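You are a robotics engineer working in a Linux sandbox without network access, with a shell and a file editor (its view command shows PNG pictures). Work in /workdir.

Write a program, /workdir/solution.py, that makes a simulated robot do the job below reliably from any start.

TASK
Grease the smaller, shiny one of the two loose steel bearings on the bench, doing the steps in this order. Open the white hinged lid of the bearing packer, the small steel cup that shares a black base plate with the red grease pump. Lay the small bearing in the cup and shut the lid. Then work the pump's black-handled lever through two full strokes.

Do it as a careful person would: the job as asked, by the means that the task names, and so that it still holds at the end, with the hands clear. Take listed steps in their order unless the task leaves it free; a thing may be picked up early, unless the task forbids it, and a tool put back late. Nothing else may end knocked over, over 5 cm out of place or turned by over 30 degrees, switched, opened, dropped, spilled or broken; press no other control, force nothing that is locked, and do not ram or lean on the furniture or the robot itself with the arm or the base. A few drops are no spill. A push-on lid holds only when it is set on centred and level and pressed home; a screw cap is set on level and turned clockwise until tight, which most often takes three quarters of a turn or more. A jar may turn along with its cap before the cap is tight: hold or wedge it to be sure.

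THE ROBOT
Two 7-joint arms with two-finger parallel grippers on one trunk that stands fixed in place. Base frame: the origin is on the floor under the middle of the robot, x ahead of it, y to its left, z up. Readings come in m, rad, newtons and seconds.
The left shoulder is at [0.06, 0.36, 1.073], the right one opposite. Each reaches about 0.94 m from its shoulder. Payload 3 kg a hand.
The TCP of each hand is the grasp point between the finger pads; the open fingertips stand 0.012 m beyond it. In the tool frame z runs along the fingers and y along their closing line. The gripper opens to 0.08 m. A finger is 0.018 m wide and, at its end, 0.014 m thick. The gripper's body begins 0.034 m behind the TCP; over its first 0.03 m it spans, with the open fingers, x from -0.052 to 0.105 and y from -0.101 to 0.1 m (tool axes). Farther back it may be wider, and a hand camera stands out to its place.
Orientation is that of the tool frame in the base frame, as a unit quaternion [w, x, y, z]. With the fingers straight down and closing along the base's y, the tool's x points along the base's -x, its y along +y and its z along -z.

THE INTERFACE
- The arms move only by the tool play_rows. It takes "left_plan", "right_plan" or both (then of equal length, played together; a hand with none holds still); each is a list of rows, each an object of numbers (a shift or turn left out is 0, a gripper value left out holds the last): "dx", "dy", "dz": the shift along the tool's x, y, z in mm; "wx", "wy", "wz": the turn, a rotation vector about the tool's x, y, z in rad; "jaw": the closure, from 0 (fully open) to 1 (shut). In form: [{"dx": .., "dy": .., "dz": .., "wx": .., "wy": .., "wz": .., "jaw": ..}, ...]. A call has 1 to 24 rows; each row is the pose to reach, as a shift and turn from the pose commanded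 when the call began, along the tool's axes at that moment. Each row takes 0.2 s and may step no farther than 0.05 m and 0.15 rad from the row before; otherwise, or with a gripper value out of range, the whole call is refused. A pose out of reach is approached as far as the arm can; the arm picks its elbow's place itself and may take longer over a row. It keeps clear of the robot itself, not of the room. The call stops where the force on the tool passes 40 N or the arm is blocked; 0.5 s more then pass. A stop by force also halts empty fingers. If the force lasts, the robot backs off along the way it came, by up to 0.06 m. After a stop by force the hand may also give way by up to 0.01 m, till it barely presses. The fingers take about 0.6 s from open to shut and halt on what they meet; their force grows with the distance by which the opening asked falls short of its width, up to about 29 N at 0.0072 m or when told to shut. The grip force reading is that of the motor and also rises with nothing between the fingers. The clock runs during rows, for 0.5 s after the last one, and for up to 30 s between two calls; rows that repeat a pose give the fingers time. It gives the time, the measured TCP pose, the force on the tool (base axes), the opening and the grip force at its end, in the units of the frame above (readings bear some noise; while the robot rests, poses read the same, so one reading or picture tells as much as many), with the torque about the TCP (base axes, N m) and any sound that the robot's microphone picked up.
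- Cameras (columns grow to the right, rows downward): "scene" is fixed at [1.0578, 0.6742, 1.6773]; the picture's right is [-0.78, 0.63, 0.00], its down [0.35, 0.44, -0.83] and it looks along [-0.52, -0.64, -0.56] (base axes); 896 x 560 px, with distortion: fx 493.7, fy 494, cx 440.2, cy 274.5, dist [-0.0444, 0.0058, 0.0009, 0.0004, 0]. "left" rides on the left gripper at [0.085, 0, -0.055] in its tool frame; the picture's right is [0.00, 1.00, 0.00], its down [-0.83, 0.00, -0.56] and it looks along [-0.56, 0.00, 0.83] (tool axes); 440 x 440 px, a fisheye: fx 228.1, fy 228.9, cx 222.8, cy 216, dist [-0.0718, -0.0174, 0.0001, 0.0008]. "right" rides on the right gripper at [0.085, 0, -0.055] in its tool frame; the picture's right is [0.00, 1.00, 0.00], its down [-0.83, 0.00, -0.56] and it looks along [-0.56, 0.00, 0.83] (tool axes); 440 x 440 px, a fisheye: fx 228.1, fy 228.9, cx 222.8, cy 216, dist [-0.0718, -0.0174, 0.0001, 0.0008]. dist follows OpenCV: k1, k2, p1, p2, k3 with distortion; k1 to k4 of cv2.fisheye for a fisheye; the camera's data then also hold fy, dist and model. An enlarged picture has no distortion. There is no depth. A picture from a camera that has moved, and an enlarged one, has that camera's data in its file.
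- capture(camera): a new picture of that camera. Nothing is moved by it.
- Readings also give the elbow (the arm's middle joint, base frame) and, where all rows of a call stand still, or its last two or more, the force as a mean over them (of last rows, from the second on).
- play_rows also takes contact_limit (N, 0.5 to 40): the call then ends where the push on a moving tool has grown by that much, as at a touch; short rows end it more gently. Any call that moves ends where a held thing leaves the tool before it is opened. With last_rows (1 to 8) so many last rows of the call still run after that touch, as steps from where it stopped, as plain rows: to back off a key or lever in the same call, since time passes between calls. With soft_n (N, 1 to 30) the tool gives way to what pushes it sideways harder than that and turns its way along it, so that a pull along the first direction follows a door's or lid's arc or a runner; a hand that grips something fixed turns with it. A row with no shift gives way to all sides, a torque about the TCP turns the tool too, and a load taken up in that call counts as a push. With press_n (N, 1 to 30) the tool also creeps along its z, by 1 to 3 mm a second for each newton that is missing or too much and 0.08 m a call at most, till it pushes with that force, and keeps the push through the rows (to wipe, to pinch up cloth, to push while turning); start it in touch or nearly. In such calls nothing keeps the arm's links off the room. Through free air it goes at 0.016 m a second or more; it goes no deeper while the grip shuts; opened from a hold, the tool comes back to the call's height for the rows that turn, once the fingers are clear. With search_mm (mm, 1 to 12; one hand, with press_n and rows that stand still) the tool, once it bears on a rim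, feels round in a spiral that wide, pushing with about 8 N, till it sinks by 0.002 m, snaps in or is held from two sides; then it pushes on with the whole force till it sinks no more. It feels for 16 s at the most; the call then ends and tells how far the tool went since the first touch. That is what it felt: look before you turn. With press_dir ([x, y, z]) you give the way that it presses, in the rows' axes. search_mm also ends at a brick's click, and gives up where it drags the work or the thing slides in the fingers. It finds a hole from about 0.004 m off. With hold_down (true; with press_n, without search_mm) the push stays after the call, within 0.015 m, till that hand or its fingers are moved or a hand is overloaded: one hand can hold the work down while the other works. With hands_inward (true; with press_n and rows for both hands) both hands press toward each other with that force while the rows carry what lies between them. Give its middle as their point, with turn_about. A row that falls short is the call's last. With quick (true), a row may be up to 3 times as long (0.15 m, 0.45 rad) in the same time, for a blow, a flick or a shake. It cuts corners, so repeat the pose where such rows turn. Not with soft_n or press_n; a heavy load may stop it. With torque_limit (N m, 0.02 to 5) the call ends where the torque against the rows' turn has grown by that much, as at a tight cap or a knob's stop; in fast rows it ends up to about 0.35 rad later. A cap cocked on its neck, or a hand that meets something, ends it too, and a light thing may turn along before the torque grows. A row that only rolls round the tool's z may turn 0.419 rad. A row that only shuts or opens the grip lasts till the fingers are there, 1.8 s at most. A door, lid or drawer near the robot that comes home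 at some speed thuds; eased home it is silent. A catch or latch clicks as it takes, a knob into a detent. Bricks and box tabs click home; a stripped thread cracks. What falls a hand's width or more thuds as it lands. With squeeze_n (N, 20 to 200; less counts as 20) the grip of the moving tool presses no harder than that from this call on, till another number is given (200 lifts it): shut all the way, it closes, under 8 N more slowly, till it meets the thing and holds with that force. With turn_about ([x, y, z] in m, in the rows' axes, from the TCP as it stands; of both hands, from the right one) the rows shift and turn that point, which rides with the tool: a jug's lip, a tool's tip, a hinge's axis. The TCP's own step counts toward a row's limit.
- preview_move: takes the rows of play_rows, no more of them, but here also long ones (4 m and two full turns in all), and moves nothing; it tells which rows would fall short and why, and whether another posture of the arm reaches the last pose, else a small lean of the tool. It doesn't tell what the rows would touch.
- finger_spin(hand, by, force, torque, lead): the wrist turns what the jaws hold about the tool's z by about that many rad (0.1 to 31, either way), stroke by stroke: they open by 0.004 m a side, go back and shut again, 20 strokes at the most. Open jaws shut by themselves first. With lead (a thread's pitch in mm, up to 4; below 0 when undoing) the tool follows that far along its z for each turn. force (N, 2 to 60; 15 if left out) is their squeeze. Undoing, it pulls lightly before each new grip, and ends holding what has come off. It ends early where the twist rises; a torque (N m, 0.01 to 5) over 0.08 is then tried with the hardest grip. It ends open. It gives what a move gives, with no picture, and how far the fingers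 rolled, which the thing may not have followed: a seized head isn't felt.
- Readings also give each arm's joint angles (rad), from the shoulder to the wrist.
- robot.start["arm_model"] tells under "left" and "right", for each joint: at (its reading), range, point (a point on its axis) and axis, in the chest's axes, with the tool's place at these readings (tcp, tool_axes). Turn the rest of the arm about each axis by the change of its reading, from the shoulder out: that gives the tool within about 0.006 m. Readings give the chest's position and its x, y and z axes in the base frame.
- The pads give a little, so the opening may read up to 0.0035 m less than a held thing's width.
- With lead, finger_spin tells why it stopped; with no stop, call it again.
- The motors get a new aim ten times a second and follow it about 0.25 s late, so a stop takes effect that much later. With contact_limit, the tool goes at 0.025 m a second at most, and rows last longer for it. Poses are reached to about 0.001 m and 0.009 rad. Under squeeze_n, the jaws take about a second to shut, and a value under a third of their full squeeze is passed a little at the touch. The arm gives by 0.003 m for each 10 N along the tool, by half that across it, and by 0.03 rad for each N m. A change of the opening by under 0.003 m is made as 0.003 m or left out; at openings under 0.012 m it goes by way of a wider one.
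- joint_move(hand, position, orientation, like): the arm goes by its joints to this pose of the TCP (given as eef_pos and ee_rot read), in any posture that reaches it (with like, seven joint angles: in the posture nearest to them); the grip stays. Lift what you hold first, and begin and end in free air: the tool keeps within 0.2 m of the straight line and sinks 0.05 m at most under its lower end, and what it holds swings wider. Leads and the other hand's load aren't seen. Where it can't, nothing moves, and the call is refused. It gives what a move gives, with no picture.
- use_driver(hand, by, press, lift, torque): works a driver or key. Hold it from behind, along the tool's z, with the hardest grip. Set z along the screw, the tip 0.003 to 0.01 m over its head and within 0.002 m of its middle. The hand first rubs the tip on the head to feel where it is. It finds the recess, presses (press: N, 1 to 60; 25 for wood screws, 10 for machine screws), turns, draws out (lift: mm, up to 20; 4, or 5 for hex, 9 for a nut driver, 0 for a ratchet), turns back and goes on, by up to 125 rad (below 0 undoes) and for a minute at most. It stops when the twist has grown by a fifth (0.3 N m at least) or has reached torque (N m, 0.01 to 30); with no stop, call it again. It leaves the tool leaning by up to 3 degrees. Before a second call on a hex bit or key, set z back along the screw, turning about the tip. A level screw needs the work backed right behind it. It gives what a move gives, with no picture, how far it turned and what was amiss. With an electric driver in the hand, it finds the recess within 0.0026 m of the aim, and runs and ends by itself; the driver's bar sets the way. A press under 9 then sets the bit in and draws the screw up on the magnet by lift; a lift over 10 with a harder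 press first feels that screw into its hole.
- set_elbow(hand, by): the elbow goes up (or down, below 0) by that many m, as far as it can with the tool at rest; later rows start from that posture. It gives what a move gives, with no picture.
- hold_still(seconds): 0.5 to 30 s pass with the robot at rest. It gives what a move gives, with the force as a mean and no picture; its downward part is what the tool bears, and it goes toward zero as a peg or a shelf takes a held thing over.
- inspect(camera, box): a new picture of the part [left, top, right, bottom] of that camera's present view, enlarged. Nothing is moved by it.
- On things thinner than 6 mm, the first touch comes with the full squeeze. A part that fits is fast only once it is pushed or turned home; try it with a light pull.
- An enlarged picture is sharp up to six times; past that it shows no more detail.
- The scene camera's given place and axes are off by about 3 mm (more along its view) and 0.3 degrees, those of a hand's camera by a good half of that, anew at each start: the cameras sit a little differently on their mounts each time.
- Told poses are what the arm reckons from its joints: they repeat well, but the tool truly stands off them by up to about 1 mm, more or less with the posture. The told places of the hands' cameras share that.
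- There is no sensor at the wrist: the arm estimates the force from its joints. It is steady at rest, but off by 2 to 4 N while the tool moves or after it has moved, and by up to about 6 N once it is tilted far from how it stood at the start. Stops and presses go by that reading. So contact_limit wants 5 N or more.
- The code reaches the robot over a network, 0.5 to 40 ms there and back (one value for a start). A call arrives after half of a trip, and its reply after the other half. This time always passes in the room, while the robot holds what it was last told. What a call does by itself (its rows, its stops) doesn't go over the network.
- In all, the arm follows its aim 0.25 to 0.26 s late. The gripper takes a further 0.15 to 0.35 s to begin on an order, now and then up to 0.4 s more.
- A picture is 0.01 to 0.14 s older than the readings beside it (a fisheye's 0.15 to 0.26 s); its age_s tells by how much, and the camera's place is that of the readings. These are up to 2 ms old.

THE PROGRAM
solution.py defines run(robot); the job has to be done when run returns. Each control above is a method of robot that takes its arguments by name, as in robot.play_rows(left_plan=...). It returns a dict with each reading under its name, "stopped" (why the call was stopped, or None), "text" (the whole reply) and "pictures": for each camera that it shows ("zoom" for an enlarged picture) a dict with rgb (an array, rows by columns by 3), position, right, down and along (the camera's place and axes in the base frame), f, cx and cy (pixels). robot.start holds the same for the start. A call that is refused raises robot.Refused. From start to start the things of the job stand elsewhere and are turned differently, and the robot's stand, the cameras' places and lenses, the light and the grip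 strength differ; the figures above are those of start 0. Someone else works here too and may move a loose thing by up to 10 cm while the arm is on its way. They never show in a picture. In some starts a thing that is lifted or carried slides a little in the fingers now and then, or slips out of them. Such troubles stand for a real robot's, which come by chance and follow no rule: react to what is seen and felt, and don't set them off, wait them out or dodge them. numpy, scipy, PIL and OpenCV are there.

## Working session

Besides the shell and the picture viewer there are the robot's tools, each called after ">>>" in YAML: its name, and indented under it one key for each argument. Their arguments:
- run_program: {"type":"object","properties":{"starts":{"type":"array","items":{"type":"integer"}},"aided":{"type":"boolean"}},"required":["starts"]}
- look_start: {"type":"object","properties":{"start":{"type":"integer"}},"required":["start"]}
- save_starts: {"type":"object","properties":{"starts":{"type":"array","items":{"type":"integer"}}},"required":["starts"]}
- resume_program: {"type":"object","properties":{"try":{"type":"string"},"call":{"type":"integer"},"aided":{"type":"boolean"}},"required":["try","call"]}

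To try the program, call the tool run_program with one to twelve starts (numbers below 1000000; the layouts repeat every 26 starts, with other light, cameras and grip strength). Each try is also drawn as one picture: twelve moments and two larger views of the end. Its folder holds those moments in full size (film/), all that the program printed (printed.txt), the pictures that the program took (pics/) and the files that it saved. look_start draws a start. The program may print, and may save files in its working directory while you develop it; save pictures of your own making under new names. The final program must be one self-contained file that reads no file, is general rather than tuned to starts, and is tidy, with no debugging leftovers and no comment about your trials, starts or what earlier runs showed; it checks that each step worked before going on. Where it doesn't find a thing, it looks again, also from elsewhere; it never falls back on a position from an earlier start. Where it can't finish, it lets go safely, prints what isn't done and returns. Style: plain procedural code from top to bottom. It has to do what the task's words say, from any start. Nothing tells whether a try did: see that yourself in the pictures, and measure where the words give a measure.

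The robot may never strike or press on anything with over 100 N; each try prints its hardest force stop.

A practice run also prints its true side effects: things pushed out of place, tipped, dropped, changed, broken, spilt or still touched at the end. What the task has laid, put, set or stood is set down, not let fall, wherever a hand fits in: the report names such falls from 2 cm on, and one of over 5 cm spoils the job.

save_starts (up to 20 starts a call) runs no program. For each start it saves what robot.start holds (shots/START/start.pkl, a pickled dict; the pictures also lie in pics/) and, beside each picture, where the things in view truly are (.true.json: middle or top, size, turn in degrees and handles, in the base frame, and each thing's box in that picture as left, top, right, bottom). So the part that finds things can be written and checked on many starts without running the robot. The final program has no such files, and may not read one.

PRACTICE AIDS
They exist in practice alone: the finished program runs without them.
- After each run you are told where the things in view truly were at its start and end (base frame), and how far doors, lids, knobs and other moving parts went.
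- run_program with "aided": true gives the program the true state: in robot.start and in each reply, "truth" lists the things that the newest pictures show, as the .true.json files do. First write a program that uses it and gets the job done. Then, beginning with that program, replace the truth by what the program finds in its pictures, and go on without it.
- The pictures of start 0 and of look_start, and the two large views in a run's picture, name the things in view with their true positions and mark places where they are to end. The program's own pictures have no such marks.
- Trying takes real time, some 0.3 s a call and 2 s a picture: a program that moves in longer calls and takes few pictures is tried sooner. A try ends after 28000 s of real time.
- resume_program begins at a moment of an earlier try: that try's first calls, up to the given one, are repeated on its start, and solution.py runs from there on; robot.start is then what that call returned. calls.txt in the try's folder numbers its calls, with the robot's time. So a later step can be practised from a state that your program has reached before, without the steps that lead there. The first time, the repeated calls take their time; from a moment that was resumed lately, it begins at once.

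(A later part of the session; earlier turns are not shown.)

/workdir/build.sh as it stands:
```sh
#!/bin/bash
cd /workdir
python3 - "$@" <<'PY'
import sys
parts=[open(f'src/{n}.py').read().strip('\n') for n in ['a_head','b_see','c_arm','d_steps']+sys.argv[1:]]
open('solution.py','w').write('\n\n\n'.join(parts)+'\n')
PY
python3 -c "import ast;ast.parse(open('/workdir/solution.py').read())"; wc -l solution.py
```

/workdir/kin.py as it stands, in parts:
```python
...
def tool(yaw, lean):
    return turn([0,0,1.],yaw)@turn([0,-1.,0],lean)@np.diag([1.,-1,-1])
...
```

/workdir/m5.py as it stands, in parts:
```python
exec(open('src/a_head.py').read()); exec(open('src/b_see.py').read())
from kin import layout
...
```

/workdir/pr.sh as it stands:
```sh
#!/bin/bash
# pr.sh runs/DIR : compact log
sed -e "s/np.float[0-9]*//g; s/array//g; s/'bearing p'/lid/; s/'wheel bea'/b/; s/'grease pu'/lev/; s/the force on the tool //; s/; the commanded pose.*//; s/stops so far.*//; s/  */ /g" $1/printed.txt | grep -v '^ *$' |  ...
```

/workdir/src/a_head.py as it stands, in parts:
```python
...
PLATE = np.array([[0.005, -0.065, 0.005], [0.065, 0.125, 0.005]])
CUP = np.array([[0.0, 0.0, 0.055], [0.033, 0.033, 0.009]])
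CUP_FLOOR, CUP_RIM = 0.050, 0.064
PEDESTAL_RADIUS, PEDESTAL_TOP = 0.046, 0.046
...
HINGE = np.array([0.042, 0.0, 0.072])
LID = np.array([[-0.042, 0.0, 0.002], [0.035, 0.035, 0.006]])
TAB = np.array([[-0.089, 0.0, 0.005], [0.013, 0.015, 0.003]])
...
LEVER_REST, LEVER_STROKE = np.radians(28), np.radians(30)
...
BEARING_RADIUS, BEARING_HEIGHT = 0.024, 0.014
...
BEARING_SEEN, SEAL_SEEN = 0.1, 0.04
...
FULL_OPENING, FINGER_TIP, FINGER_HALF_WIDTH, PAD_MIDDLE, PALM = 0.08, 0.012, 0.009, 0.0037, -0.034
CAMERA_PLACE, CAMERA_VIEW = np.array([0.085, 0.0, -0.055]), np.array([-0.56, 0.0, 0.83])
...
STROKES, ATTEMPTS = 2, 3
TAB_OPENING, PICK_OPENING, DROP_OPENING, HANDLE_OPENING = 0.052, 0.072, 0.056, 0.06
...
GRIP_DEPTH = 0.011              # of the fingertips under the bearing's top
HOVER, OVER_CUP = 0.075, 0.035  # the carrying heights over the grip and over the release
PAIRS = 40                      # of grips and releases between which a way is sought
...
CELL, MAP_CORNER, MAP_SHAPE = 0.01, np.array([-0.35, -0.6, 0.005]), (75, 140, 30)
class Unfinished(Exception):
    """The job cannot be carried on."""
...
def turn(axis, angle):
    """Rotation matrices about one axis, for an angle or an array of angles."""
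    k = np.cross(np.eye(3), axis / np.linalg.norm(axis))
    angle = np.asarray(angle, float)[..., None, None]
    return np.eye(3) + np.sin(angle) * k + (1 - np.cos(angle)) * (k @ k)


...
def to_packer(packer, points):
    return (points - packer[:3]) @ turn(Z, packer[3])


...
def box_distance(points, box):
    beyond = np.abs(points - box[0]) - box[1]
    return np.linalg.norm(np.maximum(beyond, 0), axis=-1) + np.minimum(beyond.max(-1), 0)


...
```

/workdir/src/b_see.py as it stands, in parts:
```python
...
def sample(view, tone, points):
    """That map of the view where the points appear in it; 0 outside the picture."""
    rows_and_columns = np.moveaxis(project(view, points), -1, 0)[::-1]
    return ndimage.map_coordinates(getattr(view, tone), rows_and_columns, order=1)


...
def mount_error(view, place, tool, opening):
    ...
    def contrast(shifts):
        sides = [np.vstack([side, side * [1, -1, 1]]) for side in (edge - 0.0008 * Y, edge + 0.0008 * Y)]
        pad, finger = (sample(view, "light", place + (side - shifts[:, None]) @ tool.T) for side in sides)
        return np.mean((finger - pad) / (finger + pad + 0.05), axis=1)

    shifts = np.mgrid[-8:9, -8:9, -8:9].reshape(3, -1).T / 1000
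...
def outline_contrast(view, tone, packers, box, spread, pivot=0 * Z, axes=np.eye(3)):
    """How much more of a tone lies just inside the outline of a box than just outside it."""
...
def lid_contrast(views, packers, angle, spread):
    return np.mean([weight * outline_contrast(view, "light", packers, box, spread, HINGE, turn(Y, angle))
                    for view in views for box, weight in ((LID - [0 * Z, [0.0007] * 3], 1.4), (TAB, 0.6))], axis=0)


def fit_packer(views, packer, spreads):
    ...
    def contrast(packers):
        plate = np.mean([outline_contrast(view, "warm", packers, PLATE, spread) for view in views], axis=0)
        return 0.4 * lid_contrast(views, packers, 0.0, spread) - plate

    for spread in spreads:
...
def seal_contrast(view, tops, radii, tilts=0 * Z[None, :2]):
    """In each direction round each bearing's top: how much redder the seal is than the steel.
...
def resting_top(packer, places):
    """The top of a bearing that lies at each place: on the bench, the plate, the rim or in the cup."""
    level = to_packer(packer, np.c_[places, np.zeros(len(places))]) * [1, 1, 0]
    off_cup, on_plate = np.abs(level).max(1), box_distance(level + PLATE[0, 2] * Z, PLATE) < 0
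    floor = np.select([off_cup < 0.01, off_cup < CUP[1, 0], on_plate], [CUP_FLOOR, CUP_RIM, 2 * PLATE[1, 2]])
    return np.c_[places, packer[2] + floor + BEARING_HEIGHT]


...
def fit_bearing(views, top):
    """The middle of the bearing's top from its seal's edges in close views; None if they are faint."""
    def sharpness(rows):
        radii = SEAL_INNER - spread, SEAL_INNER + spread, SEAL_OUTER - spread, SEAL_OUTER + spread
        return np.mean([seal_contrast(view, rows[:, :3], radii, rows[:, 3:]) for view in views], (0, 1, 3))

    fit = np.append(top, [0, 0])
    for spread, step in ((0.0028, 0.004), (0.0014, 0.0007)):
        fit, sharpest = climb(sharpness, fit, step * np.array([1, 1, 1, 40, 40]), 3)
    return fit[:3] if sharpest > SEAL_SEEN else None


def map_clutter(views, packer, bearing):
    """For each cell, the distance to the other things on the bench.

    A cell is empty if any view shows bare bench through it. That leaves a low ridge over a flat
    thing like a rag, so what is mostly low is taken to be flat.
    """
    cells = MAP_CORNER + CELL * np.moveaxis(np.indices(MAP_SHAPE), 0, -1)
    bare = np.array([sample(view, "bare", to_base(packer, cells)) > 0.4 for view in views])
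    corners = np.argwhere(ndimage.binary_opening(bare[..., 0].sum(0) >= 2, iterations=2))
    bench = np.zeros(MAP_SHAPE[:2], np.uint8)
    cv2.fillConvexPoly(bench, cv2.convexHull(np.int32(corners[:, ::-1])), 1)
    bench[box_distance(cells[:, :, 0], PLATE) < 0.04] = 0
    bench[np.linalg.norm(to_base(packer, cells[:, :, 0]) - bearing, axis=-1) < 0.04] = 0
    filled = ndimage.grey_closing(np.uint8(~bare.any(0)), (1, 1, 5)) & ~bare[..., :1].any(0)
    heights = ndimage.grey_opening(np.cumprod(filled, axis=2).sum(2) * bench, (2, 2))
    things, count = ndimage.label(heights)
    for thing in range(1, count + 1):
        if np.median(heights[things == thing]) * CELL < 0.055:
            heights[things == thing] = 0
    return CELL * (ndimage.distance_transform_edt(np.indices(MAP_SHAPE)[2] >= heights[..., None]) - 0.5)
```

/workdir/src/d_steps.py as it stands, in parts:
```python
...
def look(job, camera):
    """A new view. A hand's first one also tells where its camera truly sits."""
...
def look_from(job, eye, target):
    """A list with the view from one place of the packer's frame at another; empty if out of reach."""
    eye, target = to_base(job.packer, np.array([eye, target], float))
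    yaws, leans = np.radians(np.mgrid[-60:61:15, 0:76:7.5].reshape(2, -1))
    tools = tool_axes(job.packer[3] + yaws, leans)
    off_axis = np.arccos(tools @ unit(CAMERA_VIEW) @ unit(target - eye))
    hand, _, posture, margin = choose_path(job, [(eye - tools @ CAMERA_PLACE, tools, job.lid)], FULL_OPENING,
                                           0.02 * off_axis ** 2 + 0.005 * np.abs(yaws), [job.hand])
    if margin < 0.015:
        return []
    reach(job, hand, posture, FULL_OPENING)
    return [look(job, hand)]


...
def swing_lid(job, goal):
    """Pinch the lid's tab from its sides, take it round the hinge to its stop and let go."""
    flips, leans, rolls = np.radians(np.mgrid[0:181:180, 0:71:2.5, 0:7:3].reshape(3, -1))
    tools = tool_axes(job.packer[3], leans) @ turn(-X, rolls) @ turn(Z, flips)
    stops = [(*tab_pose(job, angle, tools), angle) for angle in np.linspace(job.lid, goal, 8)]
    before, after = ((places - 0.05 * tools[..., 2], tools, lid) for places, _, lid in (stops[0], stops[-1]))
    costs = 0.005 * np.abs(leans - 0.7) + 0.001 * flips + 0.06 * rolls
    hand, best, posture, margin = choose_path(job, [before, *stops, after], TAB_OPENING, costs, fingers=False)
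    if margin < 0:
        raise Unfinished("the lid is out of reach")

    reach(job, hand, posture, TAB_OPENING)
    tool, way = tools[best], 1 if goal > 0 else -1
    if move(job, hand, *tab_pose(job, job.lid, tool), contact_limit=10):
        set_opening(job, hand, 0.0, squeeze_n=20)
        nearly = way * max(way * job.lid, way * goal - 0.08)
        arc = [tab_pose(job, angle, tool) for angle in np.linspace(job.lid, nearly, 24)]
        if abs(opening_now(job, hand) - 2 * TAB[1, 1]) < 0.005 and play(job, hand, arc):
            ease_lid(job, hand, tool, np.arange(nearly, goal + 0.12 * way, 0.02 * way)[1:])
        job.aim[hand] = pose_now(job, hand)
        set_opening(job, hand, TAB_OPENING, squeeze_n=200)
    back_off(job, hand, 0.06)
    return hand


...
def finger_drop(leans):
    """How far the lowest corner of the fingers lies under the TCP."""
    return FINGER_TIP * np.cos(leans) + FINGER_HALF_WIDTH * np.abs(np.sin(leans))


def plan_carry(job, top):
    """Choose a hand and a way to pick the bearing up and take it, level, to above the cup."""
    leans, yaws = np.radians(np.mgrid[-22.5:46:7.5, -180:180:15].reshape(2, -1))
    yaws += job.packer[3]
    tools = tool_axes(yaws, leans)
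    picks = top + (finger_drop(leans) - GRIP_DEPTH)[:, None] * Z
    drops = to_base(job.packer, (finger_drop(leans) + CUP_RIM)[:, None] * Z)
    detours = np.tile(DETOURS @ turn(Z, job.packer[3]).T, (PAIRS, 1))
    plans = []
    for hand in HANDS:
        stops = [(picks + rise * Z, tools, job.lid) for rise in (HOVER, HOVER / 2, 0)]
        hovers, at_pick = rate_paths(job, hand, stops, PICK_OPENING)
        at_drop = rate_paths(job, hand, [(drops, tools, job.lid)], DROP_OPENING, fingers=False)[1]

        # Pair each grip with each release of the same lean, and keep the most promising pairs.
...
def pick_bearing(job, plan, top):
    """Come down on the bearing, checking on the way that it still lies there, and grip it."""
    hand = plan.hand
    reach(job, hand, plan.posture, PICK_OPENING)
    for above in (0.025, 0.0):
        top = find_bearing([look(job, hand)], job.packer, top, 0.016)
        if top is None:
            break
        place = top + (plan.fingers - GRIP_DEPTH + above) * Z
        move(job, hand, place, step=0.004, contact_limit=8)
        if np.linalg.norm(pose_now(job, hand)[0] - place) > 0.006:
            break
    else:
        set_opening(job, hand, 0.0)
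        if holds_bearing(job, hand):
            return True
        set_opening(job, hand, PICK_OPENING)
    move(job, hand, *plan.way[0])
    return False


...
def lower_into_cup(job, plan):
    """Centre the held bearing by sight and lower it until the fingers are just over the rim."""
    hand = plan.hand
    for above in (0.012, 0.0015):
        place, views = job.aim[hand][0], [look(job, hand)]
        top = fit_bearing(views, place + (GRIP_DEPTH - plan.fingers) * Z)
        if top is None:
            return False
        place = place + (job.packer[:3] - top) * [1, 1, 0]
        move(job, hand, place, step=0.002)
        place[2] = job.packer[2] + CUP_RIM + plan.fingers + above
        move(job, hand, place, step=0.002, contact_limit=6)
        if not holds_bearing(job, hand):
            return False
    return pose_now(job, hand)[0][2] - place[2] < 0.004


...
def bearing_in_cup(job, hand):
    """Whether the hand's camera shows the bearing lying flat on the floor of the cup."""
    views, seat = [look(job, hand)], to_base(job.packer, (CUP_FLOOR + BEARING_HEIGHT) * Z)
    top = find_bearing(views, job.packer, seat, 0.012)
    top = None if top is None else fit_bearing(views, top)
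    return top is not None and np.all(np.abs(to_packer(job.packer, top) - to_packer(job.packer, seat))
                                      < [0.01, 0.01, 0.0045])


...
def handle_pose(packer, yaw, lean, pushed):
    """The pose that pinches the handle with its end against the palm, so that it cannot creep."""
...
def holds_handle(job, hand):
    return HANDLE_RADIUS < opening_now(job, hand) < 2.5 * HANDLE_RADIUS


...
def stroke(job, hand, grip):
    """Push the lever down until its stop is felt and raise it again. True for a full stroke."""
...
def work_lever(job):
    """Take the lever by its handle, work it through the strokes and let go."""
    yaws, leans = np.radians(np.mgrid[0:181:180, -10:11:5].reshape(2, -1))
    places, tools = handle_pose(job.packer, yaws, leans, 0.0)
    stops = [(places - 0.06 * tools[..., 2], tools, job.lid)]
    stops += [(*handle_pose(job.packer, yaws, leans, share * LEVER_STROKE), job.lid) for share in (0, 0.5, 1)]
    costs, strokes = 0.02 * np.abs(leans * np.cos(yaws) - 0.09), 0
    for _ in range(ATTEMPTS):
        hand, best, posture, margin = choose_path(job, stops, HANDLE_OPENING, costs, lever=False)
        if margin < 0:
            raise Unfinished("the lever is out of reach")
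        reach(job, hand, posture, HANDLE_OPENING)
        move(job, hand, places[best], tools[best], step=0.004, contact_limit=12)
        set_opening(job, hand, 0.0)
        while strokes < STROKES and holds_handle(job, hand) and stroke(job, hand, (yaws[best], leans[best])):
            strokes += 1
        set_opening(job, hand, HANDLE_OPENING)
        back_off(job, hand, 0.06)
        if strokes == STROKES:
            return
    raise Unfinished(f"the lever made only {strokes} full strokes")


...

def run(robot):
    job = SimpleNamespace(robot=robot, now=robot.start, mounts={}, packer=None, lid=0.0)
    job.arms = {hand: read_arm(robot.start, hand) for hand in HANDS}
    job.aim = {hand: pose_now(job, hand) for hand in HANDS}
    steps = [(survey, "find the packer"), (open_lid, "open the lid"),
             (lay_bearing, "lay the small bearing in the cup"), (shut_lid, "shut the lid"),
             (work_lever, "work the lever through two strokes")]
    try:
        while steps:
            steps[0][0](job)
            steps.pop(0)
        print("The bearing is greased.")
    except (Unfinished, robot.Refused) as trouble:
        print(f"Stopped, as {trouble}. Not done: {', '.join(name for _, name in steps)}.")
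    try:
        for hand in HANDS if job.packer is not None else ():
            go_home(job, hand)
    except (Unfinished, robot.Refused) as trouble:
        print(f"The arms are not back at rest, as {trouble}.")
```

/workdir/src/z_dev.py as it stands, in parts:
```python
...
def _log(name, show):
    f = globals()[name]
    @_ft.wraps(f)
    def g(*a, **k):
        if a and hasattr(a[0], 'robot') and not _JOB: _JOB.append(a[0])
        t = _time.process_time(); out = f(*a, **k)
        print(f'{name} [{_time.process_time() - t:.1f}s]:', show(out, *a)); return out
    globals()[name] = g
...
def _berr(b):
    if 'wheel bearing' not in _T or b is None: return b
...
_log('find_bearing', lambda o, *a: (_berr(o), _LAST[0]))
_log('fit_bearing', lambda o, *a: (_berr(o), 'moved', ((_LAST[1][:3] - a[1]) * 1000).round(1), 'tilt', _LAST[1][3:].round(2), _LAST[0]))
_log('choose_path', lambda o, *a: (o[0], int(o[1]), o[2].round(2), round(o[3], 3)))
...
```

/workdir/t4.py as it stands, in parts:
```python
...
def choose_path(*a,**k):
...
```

```bash
cd /workdir && python3 - <<'PY'
def sub(p,a,b):
    s=open(p).read(); assert s.count(a)==1,(p,a,s.count(a)); open(p,'w').write(s.replace(a,b))
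B,D,A='src/b_see.py','src/d_steps.py','src/a_head.py'
sub(B,'''    """The top of a bearing that lies at each place: on the bench, the plate, the rim or in the cup."""
    level = to_packer(packer, np.c_[places, np.zeros(len(places))]) * [1, 1, 0]
    off_cup, on_plate = np.abs(level).max(1), box_distance(level + PLATE[0, 2] * Z, PLATE) < 0
    floor = np.select([off_cup < 0.01, off_cup < CUP[1, 0], on_plate], [CUP_FLOOR, CUP_RIM, 2 * PLATE[1, 2]])
''','''    """The top of a bearing at each place: in the cup, cocked in it, on its rim, the plate or the bench."""
    level = to_packer(packer, np.c_[places, np.zeros(len(places))]) * [1, 1, 0]
    off_cup, on_plate = np.abs(level).max(1), box_distance(level + PLATE[0, 2] * Z, PLATE) < 0
    floor = np.select([off_cup < CUP_PLAY, off_cup < BEARING_RADIUS, off_cup < CUP[1, 0], on_plate],
                      [CUP_FLOOR, (CUP_FLOOR + CUP_RIM) / 2, CUP_RIM, 2 * PLATE[1, 2]])
''')
sub(A,'CUP_FLOOR, CUP_RIM = 0.050, 0.064','CUP_FLOOR, CUP_RIM, CUP_PLAY = 0.050, 0.064, 0.0055')
sub(A,'''HOVER, OVER_CUP =''','''OVER_RIM = 0.0015               # where the fingertips stop, as they do not fit into the cup
HOVER, OVER_CUP =''')
sub(B,'''    """The middle of the bearing's top from its seal's edges in close views; None if they are faint."""''',
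 '''    """The bearing's top and its slope, from its seal's edges in close views; None if they are faint."""''')
sub(B,'''        return np.mean([seal_contrast(view, rows[:, :3], radii, rows[:, 3:]) for view in views], (0, 1, 3))
''','''        contrasts = [seal_contrast(view, rows[:, :3], radii, rows[:, 3:]) for view in views]
        return np.mean(contrasts, axis=(0, 1, 3))
''')
sub(B,'''    return fit[:3] if sharpest > SEAL_SEEN else None''','''    return (fit[:3], np.linalg.norm(fit[3:])) if sharpest > SEAL_SEEN else (None, None)''')
sub(B,'''        pad, finger = (sample(view, "light", place + (side - shifts[:, None]) @ tool.T) for side in sides)
''','''        pad, finger = (sample(view, "light", place + (side - shifts[:, None]) @ tool.T)
                       for side in sides)
''')
sub(B,'''    return np.mean([weight * outline_contrast(view, "light", packers, box, spread, HINGE, turn(Y, angle))
                    for view in views for box, weight in ((LID - [0 * Z, [0.0007] * 3], 1.4), (TAB, 0.6))], axis=0)
''','''    parts = (LID - [0 * Z, [0.0007] * 3], 1.4), (TAB, 0.6)
    return np.mean([weight * outline_contrast(view, "light", packers, box, spread, HINGE, turn(Y, angle))
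                    for view in views for box, weight in parts], axis=0)
''')
sub(B,'''        plate = np.mean([outline_contrast(view, "warm", packers, PLATE, spread) for view in views], axis=0)
        return 0.4 * lid_contrast(views, packers, 0.0, spread) - plate
''','''        plate = [outline_contrast(view, "warm", packers, PLATE, spread) for view in views]
        return 0.4 * lid_contrast(views, packers, 0.0, spread) - np.mean(plate, axis=0)
''')
sub(B,'''    bench = np.zeros(MAP_SHAPE[:2], np.uint8)
''','''    if len(corners) == 0:
        raise Unfinished("the bench could not be made out")
    bench = np.zeros(MAP_SHAPE[:2], np.uint8)
''')
sub(D,'''    hand, _, posture, margin = choose_path(job, [(eye - tools @ CAMERA_PLACE, tools, job.lid)], FULL_OPENING,
                                           0.02 * off_axis ** 2 + 0.005 * np.abs(yaws), [job.hand])
''','''    stops = [(eye - tools @ CAMERA_PLACE, tools, job.lid)]
    costs = 0.02 * off_axis ** 2 + 0.005 * np.abs(yaws)
    hand, _, posture, margin = choose_path(job, stops, FULL_OPENING, costs, [job.hand])
''')
sub(D,'''    before, after = ((places - 0.05 * tools[..., 2], tools, lid) for places, _, lid in (stops[0], stops[-1]))
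    costs = 0.005 * np.abs(leans - 0.7) + 0.001 * flips + 0.06 * rolls
    hand, best, posture, margin = choose_path(job, [before, *stops, after], TAB_OPENING, costs, fingers=False)
''','''    clear = [(places - 0.05 * tools[..., 2], tools, lid) for places, _, lid in stops]
    stops = [clear[0], *stops, clear[-1]]
    costs = 0.005 * np.abs(leans - 0.7) + 0.001 * flips + 0.06 * rolls
    hand, best, posture, margin = choose_path(job, stops, TAB_OPENING, costs, fingers=False)
''')
sub(D,'''    stops += [(*handle_pose(job.packer, yaws, leans, share * LEVER_STROKE), job.lid) for share in (0, 0.5, 1)]
''','''    stops += [(*handle_pose(job.packer, yaws, leans, pushed), job.lid)
              for pushed in np.linspace(0, LEVER_STROKE, 3)]
''')
sub(D,'''        while strokes < STROKES and holds_handle(job, hand) and stroke(job, hand, (yaws[best], leans[best])):
''','''        grip = yaws[best], leans[best]
        while strokes < STROKES and holds_handle(job, hand) and stroke(job, hand, grip):
''')
sub(D,'''def plan_carry(job, top):''','''def grip_point(job, top):
    """Where the fingertips go to grip the bearing with that top; they stay above the cup's rim."""
    point = top - GRIP_DEPTH * Z
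    if np.abs(to_packer(job.packer, top)[:2]).max() < CUP[1, 0]:
        point[2] = max(point[2], job.packer[2] + CUP_RIM + OVER_RIM)
    return point


def plan_carry(job, top):''')
sub(D,'''    picks = top + (finger_drop(leans) - GRIP_DEPTH)[:, None] * Z
''','''    picks = grip_point(job, top) + finger_drop(leans)[:, None] * Z
''')
sub(D,'''        place = top + (plan.fingers - GRIP_DEPTH + above) * Z
''','''        place = grip_point(job, top) + (plan.fingers + above) * Z
''')
sub(D,'''    for above in (0.012, 0.0015):
        place, views = job.aim[hand][0], [look(job, hand)]
        top = fit_bearing(''','''    for above in (0.012, OVER_RIM):
        place, views = job.aim[hand][0], [look(job, hand)]
        top, _ = fit_bearing(''')
sub(D,'''    top = None if top is None else fit_bearing(views, top)
    return top is not None and np.all(np.abs(to_packer(job.packer, top) - to_packer(job.packer, seat))
                                      < [0.01, 0.01, 0.0045])
''','''    top, slope = (None, None) if top is None else fit_bearing(views, top)
    if top is None:
        return False
    off_seat = np.abs(to_packer(job.packer, top) - to_packer(job.packer, seat))
    return slope < 0.2 and np.all(off_seat < [0.01, 0.01, 0.0045])
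''')
sub(D,'''def run(robot):
''','''def run(robot):
    """Do the steps in order. Each checks its work, and lets go of what it holds before it gives up."""
''')
sub('src/z_dev.py',"_log('fit_bearing', lambda o, *a: (_berr(o),","_log('fit_bearing', lambda o, *a: (_berr(o[0]),")
PY
./build.sh z_dev y_drop;  awk 'length>105{print FILENAME": "FNR": "length": "$0}' src/[a-d]_*.py
```

```text
1079 solution.py
src/b_see.py: 191: 107:     """The top of a bearing at each place: in the cup, cocked in it, on its rim, the plate or the bench."""
```

>>> run_program:
  starts: [5,21,3,9,31,33,35,40]
  aided: true

```text
start 5: the program ran to its end; ended at 212 s after 145 calls; force stops 0; side effects: none; picture: runs/019_start5/film.png
truly, at the start (base frame, m): bearing packer lid middle [0.847, 0.12, 0.974], turned to -0.0 degrees (shut 0.0, open 105.0); wheel bearing middle [0.678, 0.093, 0.907], turned 61.0 degrees; packer cup top [0.85, 0.12, 0.95], turned -90.0 degrees; grease pump lever middle [0.753, -0.01, 1.172], turned to -0.0 degrees (shut 0.0, open 30.0)
truly, at the end (base frame, m): bearing packer lid middle [0.847, 0.12, 0.974], turned to -0.0 degrees (shut 0.0, open 105.0); packer cup top [0.85, 0.12, 0.95], turned -90.0 degrees; grease pump lever middle [0.753, -0.01, 1.172], turned to -0.0 degrees (shut 0.0, open 30.0)
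truly, parts that move: bearing packer lid turns from 0 (shut) to 105 (open) degrees: -0 at the start, -0 to 105 on the way, -0 at the end; grease pump lever turns from 0 (shut) to 30 (open) degrees: -0 at the start, -0 to 30 on the way, -0 at the end; bearing heater switch turns from 0 (shut) to 50 (open) degrees: -0 at the start, -0 to -0 on the way, -0 at the end; plug drawer slides from 0 (shut) to 312 (open) mm: 0 at the start, 0 to 0 on the way, 0 at the end; spray bottle trigger turns from 0 (shut) to 20 (open) degrees: -0 at the start, -0 to -0 on the way, -0 at the end; exhaust fan switch turns from 0 (shut) to 50 (open) degrees: -0 at the start, -0 to -0 on the way, -0 at the end

start 21: the program ran to its end; ended at 214 s after 141 calls; force stops 0; side effects: none; picture: runs/019_start21/film.png
truly, at the start (base frame, m): bearing packer lid middle [0.847, 0.02, 0.974], turned to -0.0 degrees (shut 0.0, open 105.0); wheel bearing middle [0.741, -0.039, 0.907], turned 12.0 degrees; packer cup top [0.85, 0.02, 0.95], turned -90.0 degrees; grease pump lever middle [0.753, -0.11, 1.172], turned to -0.0 degrees (shut 0.0, open 30.0)
truly, at the end (base frame, m): bearing packer lid middle [0.847, 0.02, 0.974], turned to -0.0 degrees (shut 0.0, open 105.0); packer cup top [0.85, 0.02, 0.95], turned -90.0 degrees; grease pump lever middle [0.753, -0.11, 1.172], turned to -0.0 degrees (shut 0.0, open 30.0)
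truly, parts that move: bearing packer lid turns from 0 (shut) to 105 (open) degrees: -0 at the start, -0 to 105 on the way, -0 at the end; grease pump lever turns from 0 (shut) to 30 (open) degrees: -0 at the start, -0 to 30 on the way, -0 at the end; bearing heater switch turns from 0 (shut) to 50 (open) degrees: -0 at the start, -0 to -0 on the way, -0 at the end; plug drawer slides from 0 (shut) to 312 (open) mm: 0 at the start, 0 to 0 on the way, 0 at the end; spray bottle trigger turns from 0 (shut) to 20 (open) degrees: -0 at the start, -0 to -0 on the way, -0 at the end; tire pump handle slides from 0 (shut) to 150 (open) mm: -0 at the start, -0 to -0 on the way, -0 at the end; filter drawer slides from 0 (shut) to 312 (open) mm: 0 at the start, 0 to 0 on the way, 0 at the end

start 3: the program ran to its end; ended at 193 s after 139 calls; force stops 0; side effects: none; picture: runs/019_start3/film.png
truly, at the start (base frame, m): bearing packer lid middle [0.747, 0.02, 0.974], turned to -0.0 degrees (shut 0.0, open 105.0); wheel bearing middle [0.779, 0.182, 0.907], turned 87.0 degrees; packer cup top [0.75, 0.02, 0.95], turned -90.0 degrees; grease pump lever middle [0.653, -0.11, 1.172], turned to -0.0 degrees (shut 0.0, open 30.0); fuel bottle cap middle [0.69, -0.39, 1.089], turned -90.0 degrees
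truly, at the end (base frame, m): bearing packer lid middle [0.747, 0.02, 0.974], turned to -0.0 degrees (shut 0.0, open 105.0); packer cup top [0.75, 0.02, 0.95], turned -90.0 degrees; grease pump lever middle [0.653, -0.11, 1.172], turned to -0.0 degrees (shut 0.0, open 30.0); fuel bottle cap middle [0.69, -0.39, 1.089], turned -90.0 degrees
truly, parts that move: bearing packer lid turns from 0 (shut) to 105 (open) degrees: -0 at the start, -0 to 105 on the way, -0 at the end; grease pump lever turns from 0 (shut) to 30 (open) degrees: -0 at the start, -0 to 30 on the way, -0 at the end; bearing heater switch turns from 0 (shut) to 50 (open) degrees: -0 at the start, -0 to -0 on the way, -0 at the end; plug drawer slides from 0 (shut) to 312 (open) mm: 0 at the start, 0 to 0 on the way, 0 at the end; spray bottle trigger turns from 0 (shut) to 20 (open) degrees: -0 at the start, -0 to -0 on the way, -0 at the end; tire pump handle slides from 0 (shut) to 150 (open) mm: -0 at the start, -0 to -0 on the way, -0 at the end; exhaust fan switch turns from 0 (shut) to 50 (open) degrees: -0 at the start, -0 to -0 on the way, -0 at the end

start 9: the program ran to its end; ended at 205 s after 135 calls; force stops 0; side effects: none; picture: runs/019_start9/film.png
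truly, at the start (base frame, m): bearing packer lid middle [0.747, 0.07, 0.974], turned to -0.0 degrees (shut 0.0, open 105.0); wheel bearing middle [0.817, 0.242, 0.907], turned 9.0 degrees; packer cup top [0.75, 0.07, 0.95], turned -90.0 degrees; grease pump lever middle [0.653, -0.06, 1.172], turned to -0.0 degrees (shut 0.0, open 30.0)
truly, at the end (base frame, m): bearing packer lid middle [0.747, 0.07, 0.974], turned to -0.0 degrees (shut 0.0, open 105.0); packer cup top [0.75, 0.07, 0.95], turned -90.0 degrees; grease pump lever middle [0.653, -0.06, 1.172], turned to -0.0 degrees (shut 0.0, open 30.0)
truly, parts that move: bearing packer lid turns from 0 (shut) to 105 (open) degrees: -0 at the start, -0 to 105 on the way, -0 at the end; grease pump lever turns from 0 (shut) to 30 (open) degrees: -0 at the start, -0 to -0 on the way, -0 at the end; bearing heater switch turns from 0 (shut) to 50 (open) degrees: -0 at the start, -0 to -0 on the way, -0 at the end; plug drawer slides from 0 (shut) to 312 (open) mm: 0 at the start, 0 to 0 on the way, 0 at the end; spray bottle trigger turns from 0 (shut) to 20 (open) degrees: -0 at the start, -0 to -0 on the way, -0 at the end; tire pump handle slides from 0 (shut) to 150 (open) mm: -0 at the start, -0 to -0 on the way, -0 at the end

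start 31: the program ran to its end; ended at 211 s after 150 calls; force stops 1, the hardest at 40 N; side effects: none; picture: runs/019_start31/film.png
truly, at the start (base frame, m): bearing packer lid middle [0.847, 0.12, 0.974], turned to -0.0 degrees (shut 0.0, open 105.0); wheel bearing middle [0.678, 0.093, 0.907], turned 61.0 degrees; packer cup top [0.85, 0.12, 0.95], turned -90.0 degrees; grease pump lever middle [0.753, -0.01, 1.172], turned to -0.0 degrees (shut 0.0, open 30.0)
truly, at the end (base frame, m): bearing packer lid middle [0.847, 0.12, 0.974], turned to -0.0 degrees (shut 0.0, open 105.0); packer cup top [0.85, 0.12, 0.95], turned -90.0 degrees; grease pump lever middle [0.753, -0.01, 1.172], turned to -0.0 degrees (shut 0.0, open 30.0)
truly, parts that move: bearing packer lid turns from 0 (shut) to 105 (open) degrees: -0 at the start, -0 to 105 on the way, -0 at the end; grease pump lever turns from 0 (shut) to 30 (open) degrees: -0 at the start, -0 to 30 on the way, -0 at the end; bearing heater switch turns from 0 (shut) to 50 (open) degrees: -0 at the start, -0 to -0 on the way, -0 at the end; plug drawer slides from 0 (shut) to 312 (open) mm: 0 at the start, 0 to 0 on the way, 0 at the end; spray bottle trigger turns from 0 (shut) to 20 (open) degrees: -0 at the start, -0 to -0 on the way, -0 at the end; exhaust fan switch turns from 0 (shut) to 50 (open) degrees: -0 at the start, -0 to -0 on the way, -0 at the end

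start 33: the program ran to its end; ended at 161 s after 102 calls; force stops 0; side effects: wheel bearing was let fall 4 cm into its place; picture: runs/019_start33/film.png
truly, at the start (base frame, m): bearing packer lid middle [0.747, 0.07, 0.974], turned to -0.0 degrees (shut 0.0, open 105.0); wheel bearing middle [0.623, 0.102, 0.907], turned -102.0 degrees; packer cup top [0.75, 0.07, 0.95], turned -90.0 degrees; grease pump lever middle [0.653, -0.06, 1.172], turned to -0.0 degrees (shut 0.0, open 30.0)
truly, at the end (base frame, m): bearing packer lid middle [0.747, 0.07, 0.974], turned to -0.0 degrees (shut 0.0, open 105.0); packer cup top [0.75, 0.07, 0.95], turned -90.0 degrees; grease pump lever middle [0.653, -0.06, 1.172], turned to -0.0 degrees (shut 0.0, open 30.0)
truly, parts that move: bearing packer lid turns from 0 (shut) to 105 (open) degrees: -0 at the start, -0 to 105 on the way, -0 at the end; grease pump lever turns from 0 (shut) to 30 (open) degrees: -0 at the start, -0 to 30 on the way, -0 at the end; bearing heater switch turns from 0 (shut) to 50 (open) degrees: -0 at the start, -0 to -0 on the way, -0 at the end; plug drawer slides from 0 (shut) to 312 (open) mm: 0 at the start, 0 to 0 on the way, 0 at the end; spray bottle trigger turns from 0 (shut) to 20 (open) degrees: -0 at the start, -0 to -0 on the way, -0 at the end; tire pump handle slides from 0 (shut) to 150 (open) mm: -0 at the start, -0 to -0 on the way, -0 at the end; exhaust fan switch turns from 0 (shut) to 50 (open) degrees: -0 at the start, -0 to -0 on the way, -0 at the end

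start 35: the program ran to its end; ended at 195 s after 132 calls; force stops 1, the hardest at 40 N; side effects: none; picture: runs/019_start35/film.png
truly, at the start (base frame, m): bearing packer lid middle [0.747, 0.07, 0.974], turned to -0.0 degrees (shut 0.0, open 105.0); wheel bearing middle [0.817, 0.242, 0.907], turned 9.0 degrees; packer cup top [0.75, 0.07, 0.95], turned -90.0 degrees; grease pump lever middle [0.653, -0.06, 1.172], turned to -0.0 degrees (shut 0.0, open 30.0); fuel bottle cap middle [0.69, -0.34, 1.089], turned -90.0 degrees
truly, at the end (base frame, m): bearing packer lid middle [0.747, 0.07, 0.974], turned to -0.0 degrees (shut 0.0, open 105.0); packer cup top [0.75, 0.07, 0.95], turned -90.0 degrees; grease pump lever middle [0.653, -0.06, 1.172], turned to -0.0 degrees (shut 0.0, open 30.0); fuel bottle cap middle [0.69, -0.34, 1.089], turned -90.0 degrees
truly, parts that move: bearing packer lid turns from 0 (shut) to 105 (open) degrees: -0 at the start, -0 to 105 on the way, -0 at the end; grease pump lever turns from 0 (shut) to 30 (open) degrees: -0 at the start, -0 to 30 on the way, -0 at the end; bearing heater switch turns from 0 (shut) to 50 (open) degrees: -0 at the start, -0 to -0 on the way, -0 at the end; plug drawer slides from 0 (shut) to 312 (open) mm: 0 at the start, 0 to 0 on the way, 0 at the end; spray bottle trigger turns from 0 (shut) to 20 (open) degrees: -0 at the start, -0 to -0 on the way, -0 at the end; tire pump handle slides from 0 (shut) to 150 (open) mm: -0 at the start, -0 to -0 on the way, -0 at the end; exhaust fan switch turns from 0 (shut) to 50 (open) degrees: -0 at the start, -0 to -0 on the way, -0 at the end

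start 40: the program ran to its end; ended at 166 s after 122 calls; force stops 0; side effects: dry bearing on the floor; dry bearing was dropped, not set down; picture: runs/019_start40/film.png
truly, at the start (base frame, m): bearing packer lid middle [0.747, 0.12, 0.974], turned to -0.0 degrees (shut 0.0, open 105.0); wheel bearing middle [0.612, 0.238, 0.907], turned 19.0 degrees; packer cup top [0.75, 0.12, 0.95], turned -90.0 degrees; grease pump lever middle [0.653, -0.01, 1.172], turned to -0.0 degrees (shut 0.0, open 30.0)
truly, at the end (base frame, m): bearing packer lid middle [0.806, 0.12, 1.015], turned to 105.0 degrees (shut 0.0, open 105.0); packer cup top [0.75, 0.12, 0.95], turned -90.0 degrees; grease pump lever middle [0.653, -0.01, 1.172], turned to -0.0 degrees (shut 0.0, open 30.0)
truly, parts that move: bearing packer lid turns from 0 (shut) to 105 (open) degrees: -0 at the start, -0 to 105 on the way, 105 at the end; grease pump lever turns from 0 (shut) to 30 (open) degrees: -0 at the start, -0 to -0 on the way, -0 at the end; plug drawer slides from 0 (shut) to 312 (open) mm: 0 at the start, 0 to 0 on the way, 0 at the end; bearing heater switch turns from 0 (shut) to 50 (open) degrees: -0 at the start, -0 to -0 on the way, -0 at the end; spray bottle trigger turns from 0 (shut) to 20 (open) degrees: -0 at the start, -0 to -0 on the way, -0 at the end; tire pump handle slides from 0 (shut) to 150 (open) mm: -0 at the start, -0 to -0 on the way, -0 at the end
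```

```bash
cd /workdir && python3 sm.py 019 | cut -c1-420; grep -H DROPPING runs/019*/printed.txt; ./pr.sh runs/019_start9 | sed -n '/DROPPING/,$p' | grep -v '^look' | cut -c1-170 | tail -62
```

```text
019_start3 pk2.,0.,0.2,0.,0.27 m=l67,l63,l82,l13,l91,l48,l33,l69,l13,r77 lid=0.0,103.5,0.0 carry(l m15 l38 y0>-15) pickT finNone0.01 bearF carry(l m4 l38 y-15>-15) pickF bearT stroT stroT Fmax 21#135 Fj 3 dj 0.05#85 b=0.751,0.02,0.957,0 OK
019_start5 pk0.8,-0.2,-0.8,0.1,0.25 m=l54,l63,l81,l13,l69,l63,l49,l33,l13,r9 lid=0.0,103.5,0.0 finNone0.09 finNone0.01 carry(l m17 l38 y-15>-15) pickT finNone0.1 bearF carry(l m6 l38 y-15>-15) pickT bearT stroT stroT Fmax 27#141 Fj 4 dj 0.16#45 b=0.847,0.12,0.957,0 OK
019_start9 pk1.3,1.5,-1.5,-0.1,0.25 m=l37,l63,l79,l13,l53,l81,l13,r86 lid=0.0,105.0,0.0 carry(l m17 l38 y45>-30) pickT finNone0.0 bearF carry(l m17 l-22 y120>150) pickT bearT stroT stroT Fmax 29#120 Fj 5 dj 0.07#16 b=0.748,0.074,0.98,180 OK
019_start21 pk2.3,0.5,0.2,0.1,0.27 m=l42,l63,l51,l10,l33,l30,l10,r37 lid=0.0,103.5,0.0 carry(l m17 l38 y-30>-30) pickT finNone0.0 bearF carry(l m5 l38 y-15>-15) pickT bearT stroT stroT Fmax 33#125 Fj 5 dj 0.19#14 b=0.848,0.019,0.957,0 OK
019_start31 pk1.,0.5,-0.5,0.1,0.27 m=l34,l63,l82,l13,l44,l63,l49,l36,l69,l13,r8 lid=0.0,105.0,0.0 finNone0.07 finNone0.01 carry(l m17 l38 y-15>-15) pickT bearF bearF carry(l m6 l38 y-15>-15) pickT bearT stroT stroT Fmax 19#137 Fj 5 dj 0.16#47 b=0.848,0.123,0.957,0 #146 t=201.7 play r n=4 stopped in row 4 right hand: the force on the tool passed its limi OK
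019_start33 pk1.,-0.2,0.,-0.1,0.26 m=l37,l63,l58,l13,l57,l13,r86 lid=0.0,105.0,0.0 carry(l m17 l38 y-15>-15) pickT bearT stroT stroT Fmax 24#98 Fj 4 dj 0.13#12 b=0.752,0.071,0.957,0 OK
019_start35 pk0.8,0.5,0.,0.,0.24 m=l58,l63,l80,l13,l69,l74,l13,r86 lid=0.0,103.5,0.0 carry(l m16 l38 y30>-15) pickT finNone0.0 bearF carry(l m12 l30 y60>-30) pickT bearT stroT stroT Fmax 23#128 Fj 2 dj 0.04#10 b=0.751,0.07,0.957,0 #119 t=169.4 play r n=4 stopped in row 4 right hand: the force on the tool passed its limi OK
019_start40 pk1.,0.,-0.,0.,0.26 m=l30,l63,l50,l13,l33,l38,l50,l13,l61,l47,l36,l63,l50 lid=0.0,66.0,66.0,105.0 carry(l m12 l30 y-15>-30) pickT finNone0.0 bearF carry(l m11 l-22 y135>150) pickF finNone0.01 finNone0.01 finNone0.0 finNone0.01 Fmax 14#50 Fj 5 dj 0.12#66 b=0.413,0.281,0.107,163 #20 t=35.0 play l n=24 stopped in row 18 left hand: the arm was blocked forearm on somethi #21 t=36.1 play l n=1 the left forearm 
runs/019_start21/printed.txt:DROPPING at 11 [-0.0183 -0.0098  0.1105]
runs/019_start3/printed.txt:DROPPING at 11 [0.0048 0.0271 0.1105]
runs/019_start31/printed.txt:DROPPING at 12 [-0.0144 -0.0022  0.1122]
runs/019_start33/printed.txt:DROPPING at 12 [-0.0107  0.0027  0.1122]
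runs/019_start35/printed.txt:DROPPING at 5 [0.044  0.158  0.1173]
runs/019_start40/printed.txt:DROPPING at 11 [-0.0231  0.0198  0.1104]
runs/019_start5/printed.txt:DROPPING at 12 [-0.0144 -0.0022  0.1122]
runs/019_start9/printed.txt:DROPPING at 12 [0.0056 0.0274 0.1174]
 #82 capture left {lid: 105.0, b: ([0.748, 0.074, 0.98], 180), lev: -0.0}
fit_bearing [0.0s]: ((([0.752 , 0.0709, 0.9867]), 'err mm', ([ 4. , -3.1, -0.3])), 'moved', ([-2.8, -1.4, 1.2]), 'tilt', ([0.01, 0. ]), 0.12)
 #83 t=114.4 play l n=1 p=[0.0028 0.0019 0.0903] F=[-1.7, 1.4, -0.8] w=0.0472 g=29.8 
 #84 t=116.2 play l n=6 p=[0.0028 0.0017 0.0798] F=[-1.2, 1.7, 0.3] w=0.0472 g=29.8 
 #85 t=117.3 play l n=1 p=[0.0028 0.0017 0.0799] F=[-1.2, 2.0, 1.7] w=0.0562 g=0.0 
 #86 t=118.6 play l n=4 p=[0. 0.0001 0.1137] F=[-2.0, 1.1, 0.4] w=0.0562 g=0.0 
 #88 capture left 
find_bearing [0.0s]: ((([0.7523, 0.0715, 0.9625]), 'err mm', ([ 3.3, -3.5, -13.5])), 0.32)
fit_bearing [0.0s]: ((([0.7514, 0.0722, 0.9634]), 'err mm', ([ 2.4, -2.8, -12.6])), 'moved', ([-0.9, 0.7, 0.9]), 'tilt', ([-0.01, -0.01]), 0.31)
bearing_in_cup [0.0s]: True
choose_path [0.8s]: ('left', 45, ([ 0.4 , 0.47, -0. , 1.55, -0.46, 0.55, -2.43]), (0.013))
 #89 t=121.7 play l n=1 p=[0. 0.0003 0.1134] F=[-2.0, 1.0, 0.6] w=0.0522 g=0.1 
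 #90 t=123.5 join l dj=0.01 p=[0.0011 0.0005 0.2216] F=[-2.9, 1.4, 0.5] w=0.0522 g=0.1 
 #91 t=127.8 join l dj=0.06 p=[0.0263 0.0048 0.3198] F=[-3.7, 3.1, 0.6] w=0.0522 g=0.1 
 #92 t=128.7 join l dj=0.01 p=[ 0.0383 -0.0003 0.2036] F=[-1.1, 2.1, 1.5] w=0.0522 g=0.2 
 #93 t=131.3 play l n=3 p=[0.0689 0.0006 0.1636] F=[-2.2, 1.1, 0.9] w=0.0522 g=0.1 
 #94 t=133.2 play l n=1 p=[0.0688 0.0003 0.1638] F=[-1.7, 1.2, 0.7] w=0.0299 g=18.9 
 #95 t=138.5 play l n=24 p=[-0.0521 -0.0004 0.0871] F=[0.9, 0.5, 1.9] w=0.0301 g=19.1 
 #96 t=139.5 play l n=2 p=[-0.0525 -0.0004 0.0856] F=[1.5, 1.2, 2.3] w=0.0299 g=18.3 
 #97 t=140.4 play l n=2 p=[-0.0528 -0.0004 0.084 ] F=[1.5, 1.0, 2.8] w=0.0299 g=18.3 
 #98 t=141.3 play l n=2 p=[-0.0529 -0.0003 0.0821] F=[2.2, 1.2, 2.7] w=0.0299 g=18.0 
 #99 t=142.2 play l n=2 p=[-0.053 -0.0004 0.0808] F=[2.3, 0.9, 3.1] w=0.0299 g=18.5 heard: thud
 #100 t=143.2 play l n=2 p=[-0.053 -0.0004 0.0806] F=[2.6, 1.2, 6.8] w=0.0299 g=17.8 
 #101 t=144.1 play l n=2 p=[-0.053 -0.0004 0.0806] F=[2.5, 1.8, 10.3] w=0.0299 g=18.6 
 #102 t=145.7 play l n=1 p=[-0.0531 -0.0004 0.0805] F=[-1.5, 2.2, 1.6] w=0.0518 g=0.0 
 #103 t=147.6 play l n=7 p=[-0.0909 -0.0003 0.123 ] F=[-1.4, 3.7, 1.6] w=0.0518 g=0.0 
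 #105 capture left 
lid_angle [0.2s]: 0.0
choose_path [0.1s]: ('right', 6, ([ 0.48, 0.19, 0.04, 1.41, -0.05, 1.46, 0.52]), (0.086))
 #106 t=153.2 join l dj=0.03 p=[-0.462 0.0993 0.5873] F=[1.3, 3.6, 0.3] w=0.0518 g=0.0 
 #107 t=154.4 play r n=1 p=[-0.3517 -0.168 0.5044] F=[-0.6, 2.3, -1.1] w=0.06 g=0.0 
 #108 t=155.8 join r dj=0.01 p=[-0.1373 -0.1303 0.3401] F=[-2.1, 4.8, -0.4] w=0.06 g=0.0 
 #109 t=159.4 play r n=15 p=[-0.1325 -0.13 0.2813] F=[-1.6, 2.1, -0.8] w=0.06 g=0.1 
 #110 t=160.7 play r n=1 p=[-0.1324 -0.1314 0.2804] F=[-1.1, 0.1, -0.8] w=0.0202 g=30.3 
 #111 t=164.4 play r n=16 p=[-0.1483 -0.1315 0.208 ] F=[-0.3, -0.3, 20.4] w=0.0202 g=30.7 
 #112 t=165.8 play r n=4 p=[-0.1482 -0.1313 0.2053] F=[-0.4, 0.0, 18.2] w=0.0202 g=30.0 
 #113 t=167.1 play r n=4 p=[-0.1483 -0.1311 0.2035] F=[-0.4, -1.5, 18.5] w=0.0202 g=29.4 
 #114 t=168.4 play r n=4 p=[-0.1483 -0.1311 0.2006] F=[0.4, -0.8, 21.1] w=0.0202 g=29.4 
 #115 t=169.7 play r n=4 p=[-0.1482 -0.1312 0.1982] F=[-0.5, -0.8, 17.6] w=0.0202 g=30.1 
 #116 t=171.1 play r n=4 p=[-0.1482 -0.1313 0.1969] F=[-1.6, 0.7, 18.4] w=0.0202 g=29.8 
 #117 t=172.4 play r n=4 p=[-0.1479 -0.1313 0.1941] F=[-2.5, -2.5, 19.1] w=0.0202 g=30.1 heard: thud
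 #118 t=173.8 play r n=4 p=[-0.1475 -0.1312 0.1917] F=[-3.5, -2.0, 21.1] w=0.0202 g=30.2 
 #119 t=175.1 play r n=4 p=[-0.1475 -0.1311 0.1901] F=[-1.0, -3.6, 22.6] w=0.0202 g=30.2 
 #120 t=176.4 play r n=4 p=[-0.1474 -0.1311 0.1902] F=[-2.3, -5.3, 28.6] w=0.0202 g=29.8 
 #121 t=180.3 play r n=17 p=[-0.1323 -0.1313 0.2808] F=[-3.7, -1.9, -2.6] w=0.0202 g=29.7 
stroke [0.1s]: True
 #122 t=184.1 play r n=16 p=[-0.1487 -0.1312 0.208 ] F=[-2.1, -2.2, 16.4] w=0.0202 g=29.6 
 #123 t=185.4 play r n=4 p=[-0.1486 -0.1313 0.2063] F=[-1.9, -2.9, 17.3] w=0.0202 g=29.5 
 #124 t=186.7 play r n=4 p=[-0.1487 -0.1312 0.2038] F=[-3.9, -5.5, 17.0] w=0.0202 g=30.5 
 #125 t=188.1 play r n=4 p=[-0.1489 -0.1311 0.2014] F=[-2.9, -2.1, 18.1] w=0.0202 g=29.9 
 #126 t=189.4 play r n=4 p=[-0.1485 -0.131 0.1992] F=[-3.1, -1.3, 19.5] w=0.0202 g=30.2 
 #127 t=190.7 play r n=4 p=[-0.1484 -0.1314 0.1965] F=[-1.3, -1.6, 18.4] w=0.0202 g=30.3 
 #128 t=192.1 play r n=4 p=[-0.148 -0.1312 0.1941] F=[-6.7, -3.1, 18.9] w=0.0202 g=29.8 heard: thud
 #129 t=193.4 play r n=4 p=[-0.148 -0.131 0.1921] F=[-9.3, -2.2, 19.9] w=0.0202 g=30.0 
 #130 t=194.7 play r n=4 p=[-0.1478 -0.1313 0.1903] F=[-5.5, -2.7, 18.8] w=0.0202 g=30.1 
 #131 t=196.1 play r n=4 p=[-0.1478 -0.1313 0.1904] F=[-4.2, -2.7, 24.5] w=0.0202 g=30.0 
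 #132 t=200.0 play r n=17 p=[-0.1329 -0.1312 0.281 ] F=[-6.1, -0.9, -2.6] w=0.0202 g=29.5 
stroke [0.1s]: True
 #133 t=201.8 play r n=1 p=[-0.133 -0.1313 0.281 ] F=[-1.0, 2.6, -2.5] w=0.0602 g=0.1 
 #134 t=203.7 play r n=7 p=[-0.1358 -0.1295 0.3418] F=[-2.9, 3.3, -0.6] w=0.0602 g=0.0 
The bearing is greased.
 #135 t=205.3 join r dj=0.06 p=[-0.352 -0.1682 0.5043] F=[-0.7, 4.7, -0.8] w=0.0602 g=0.1 
```

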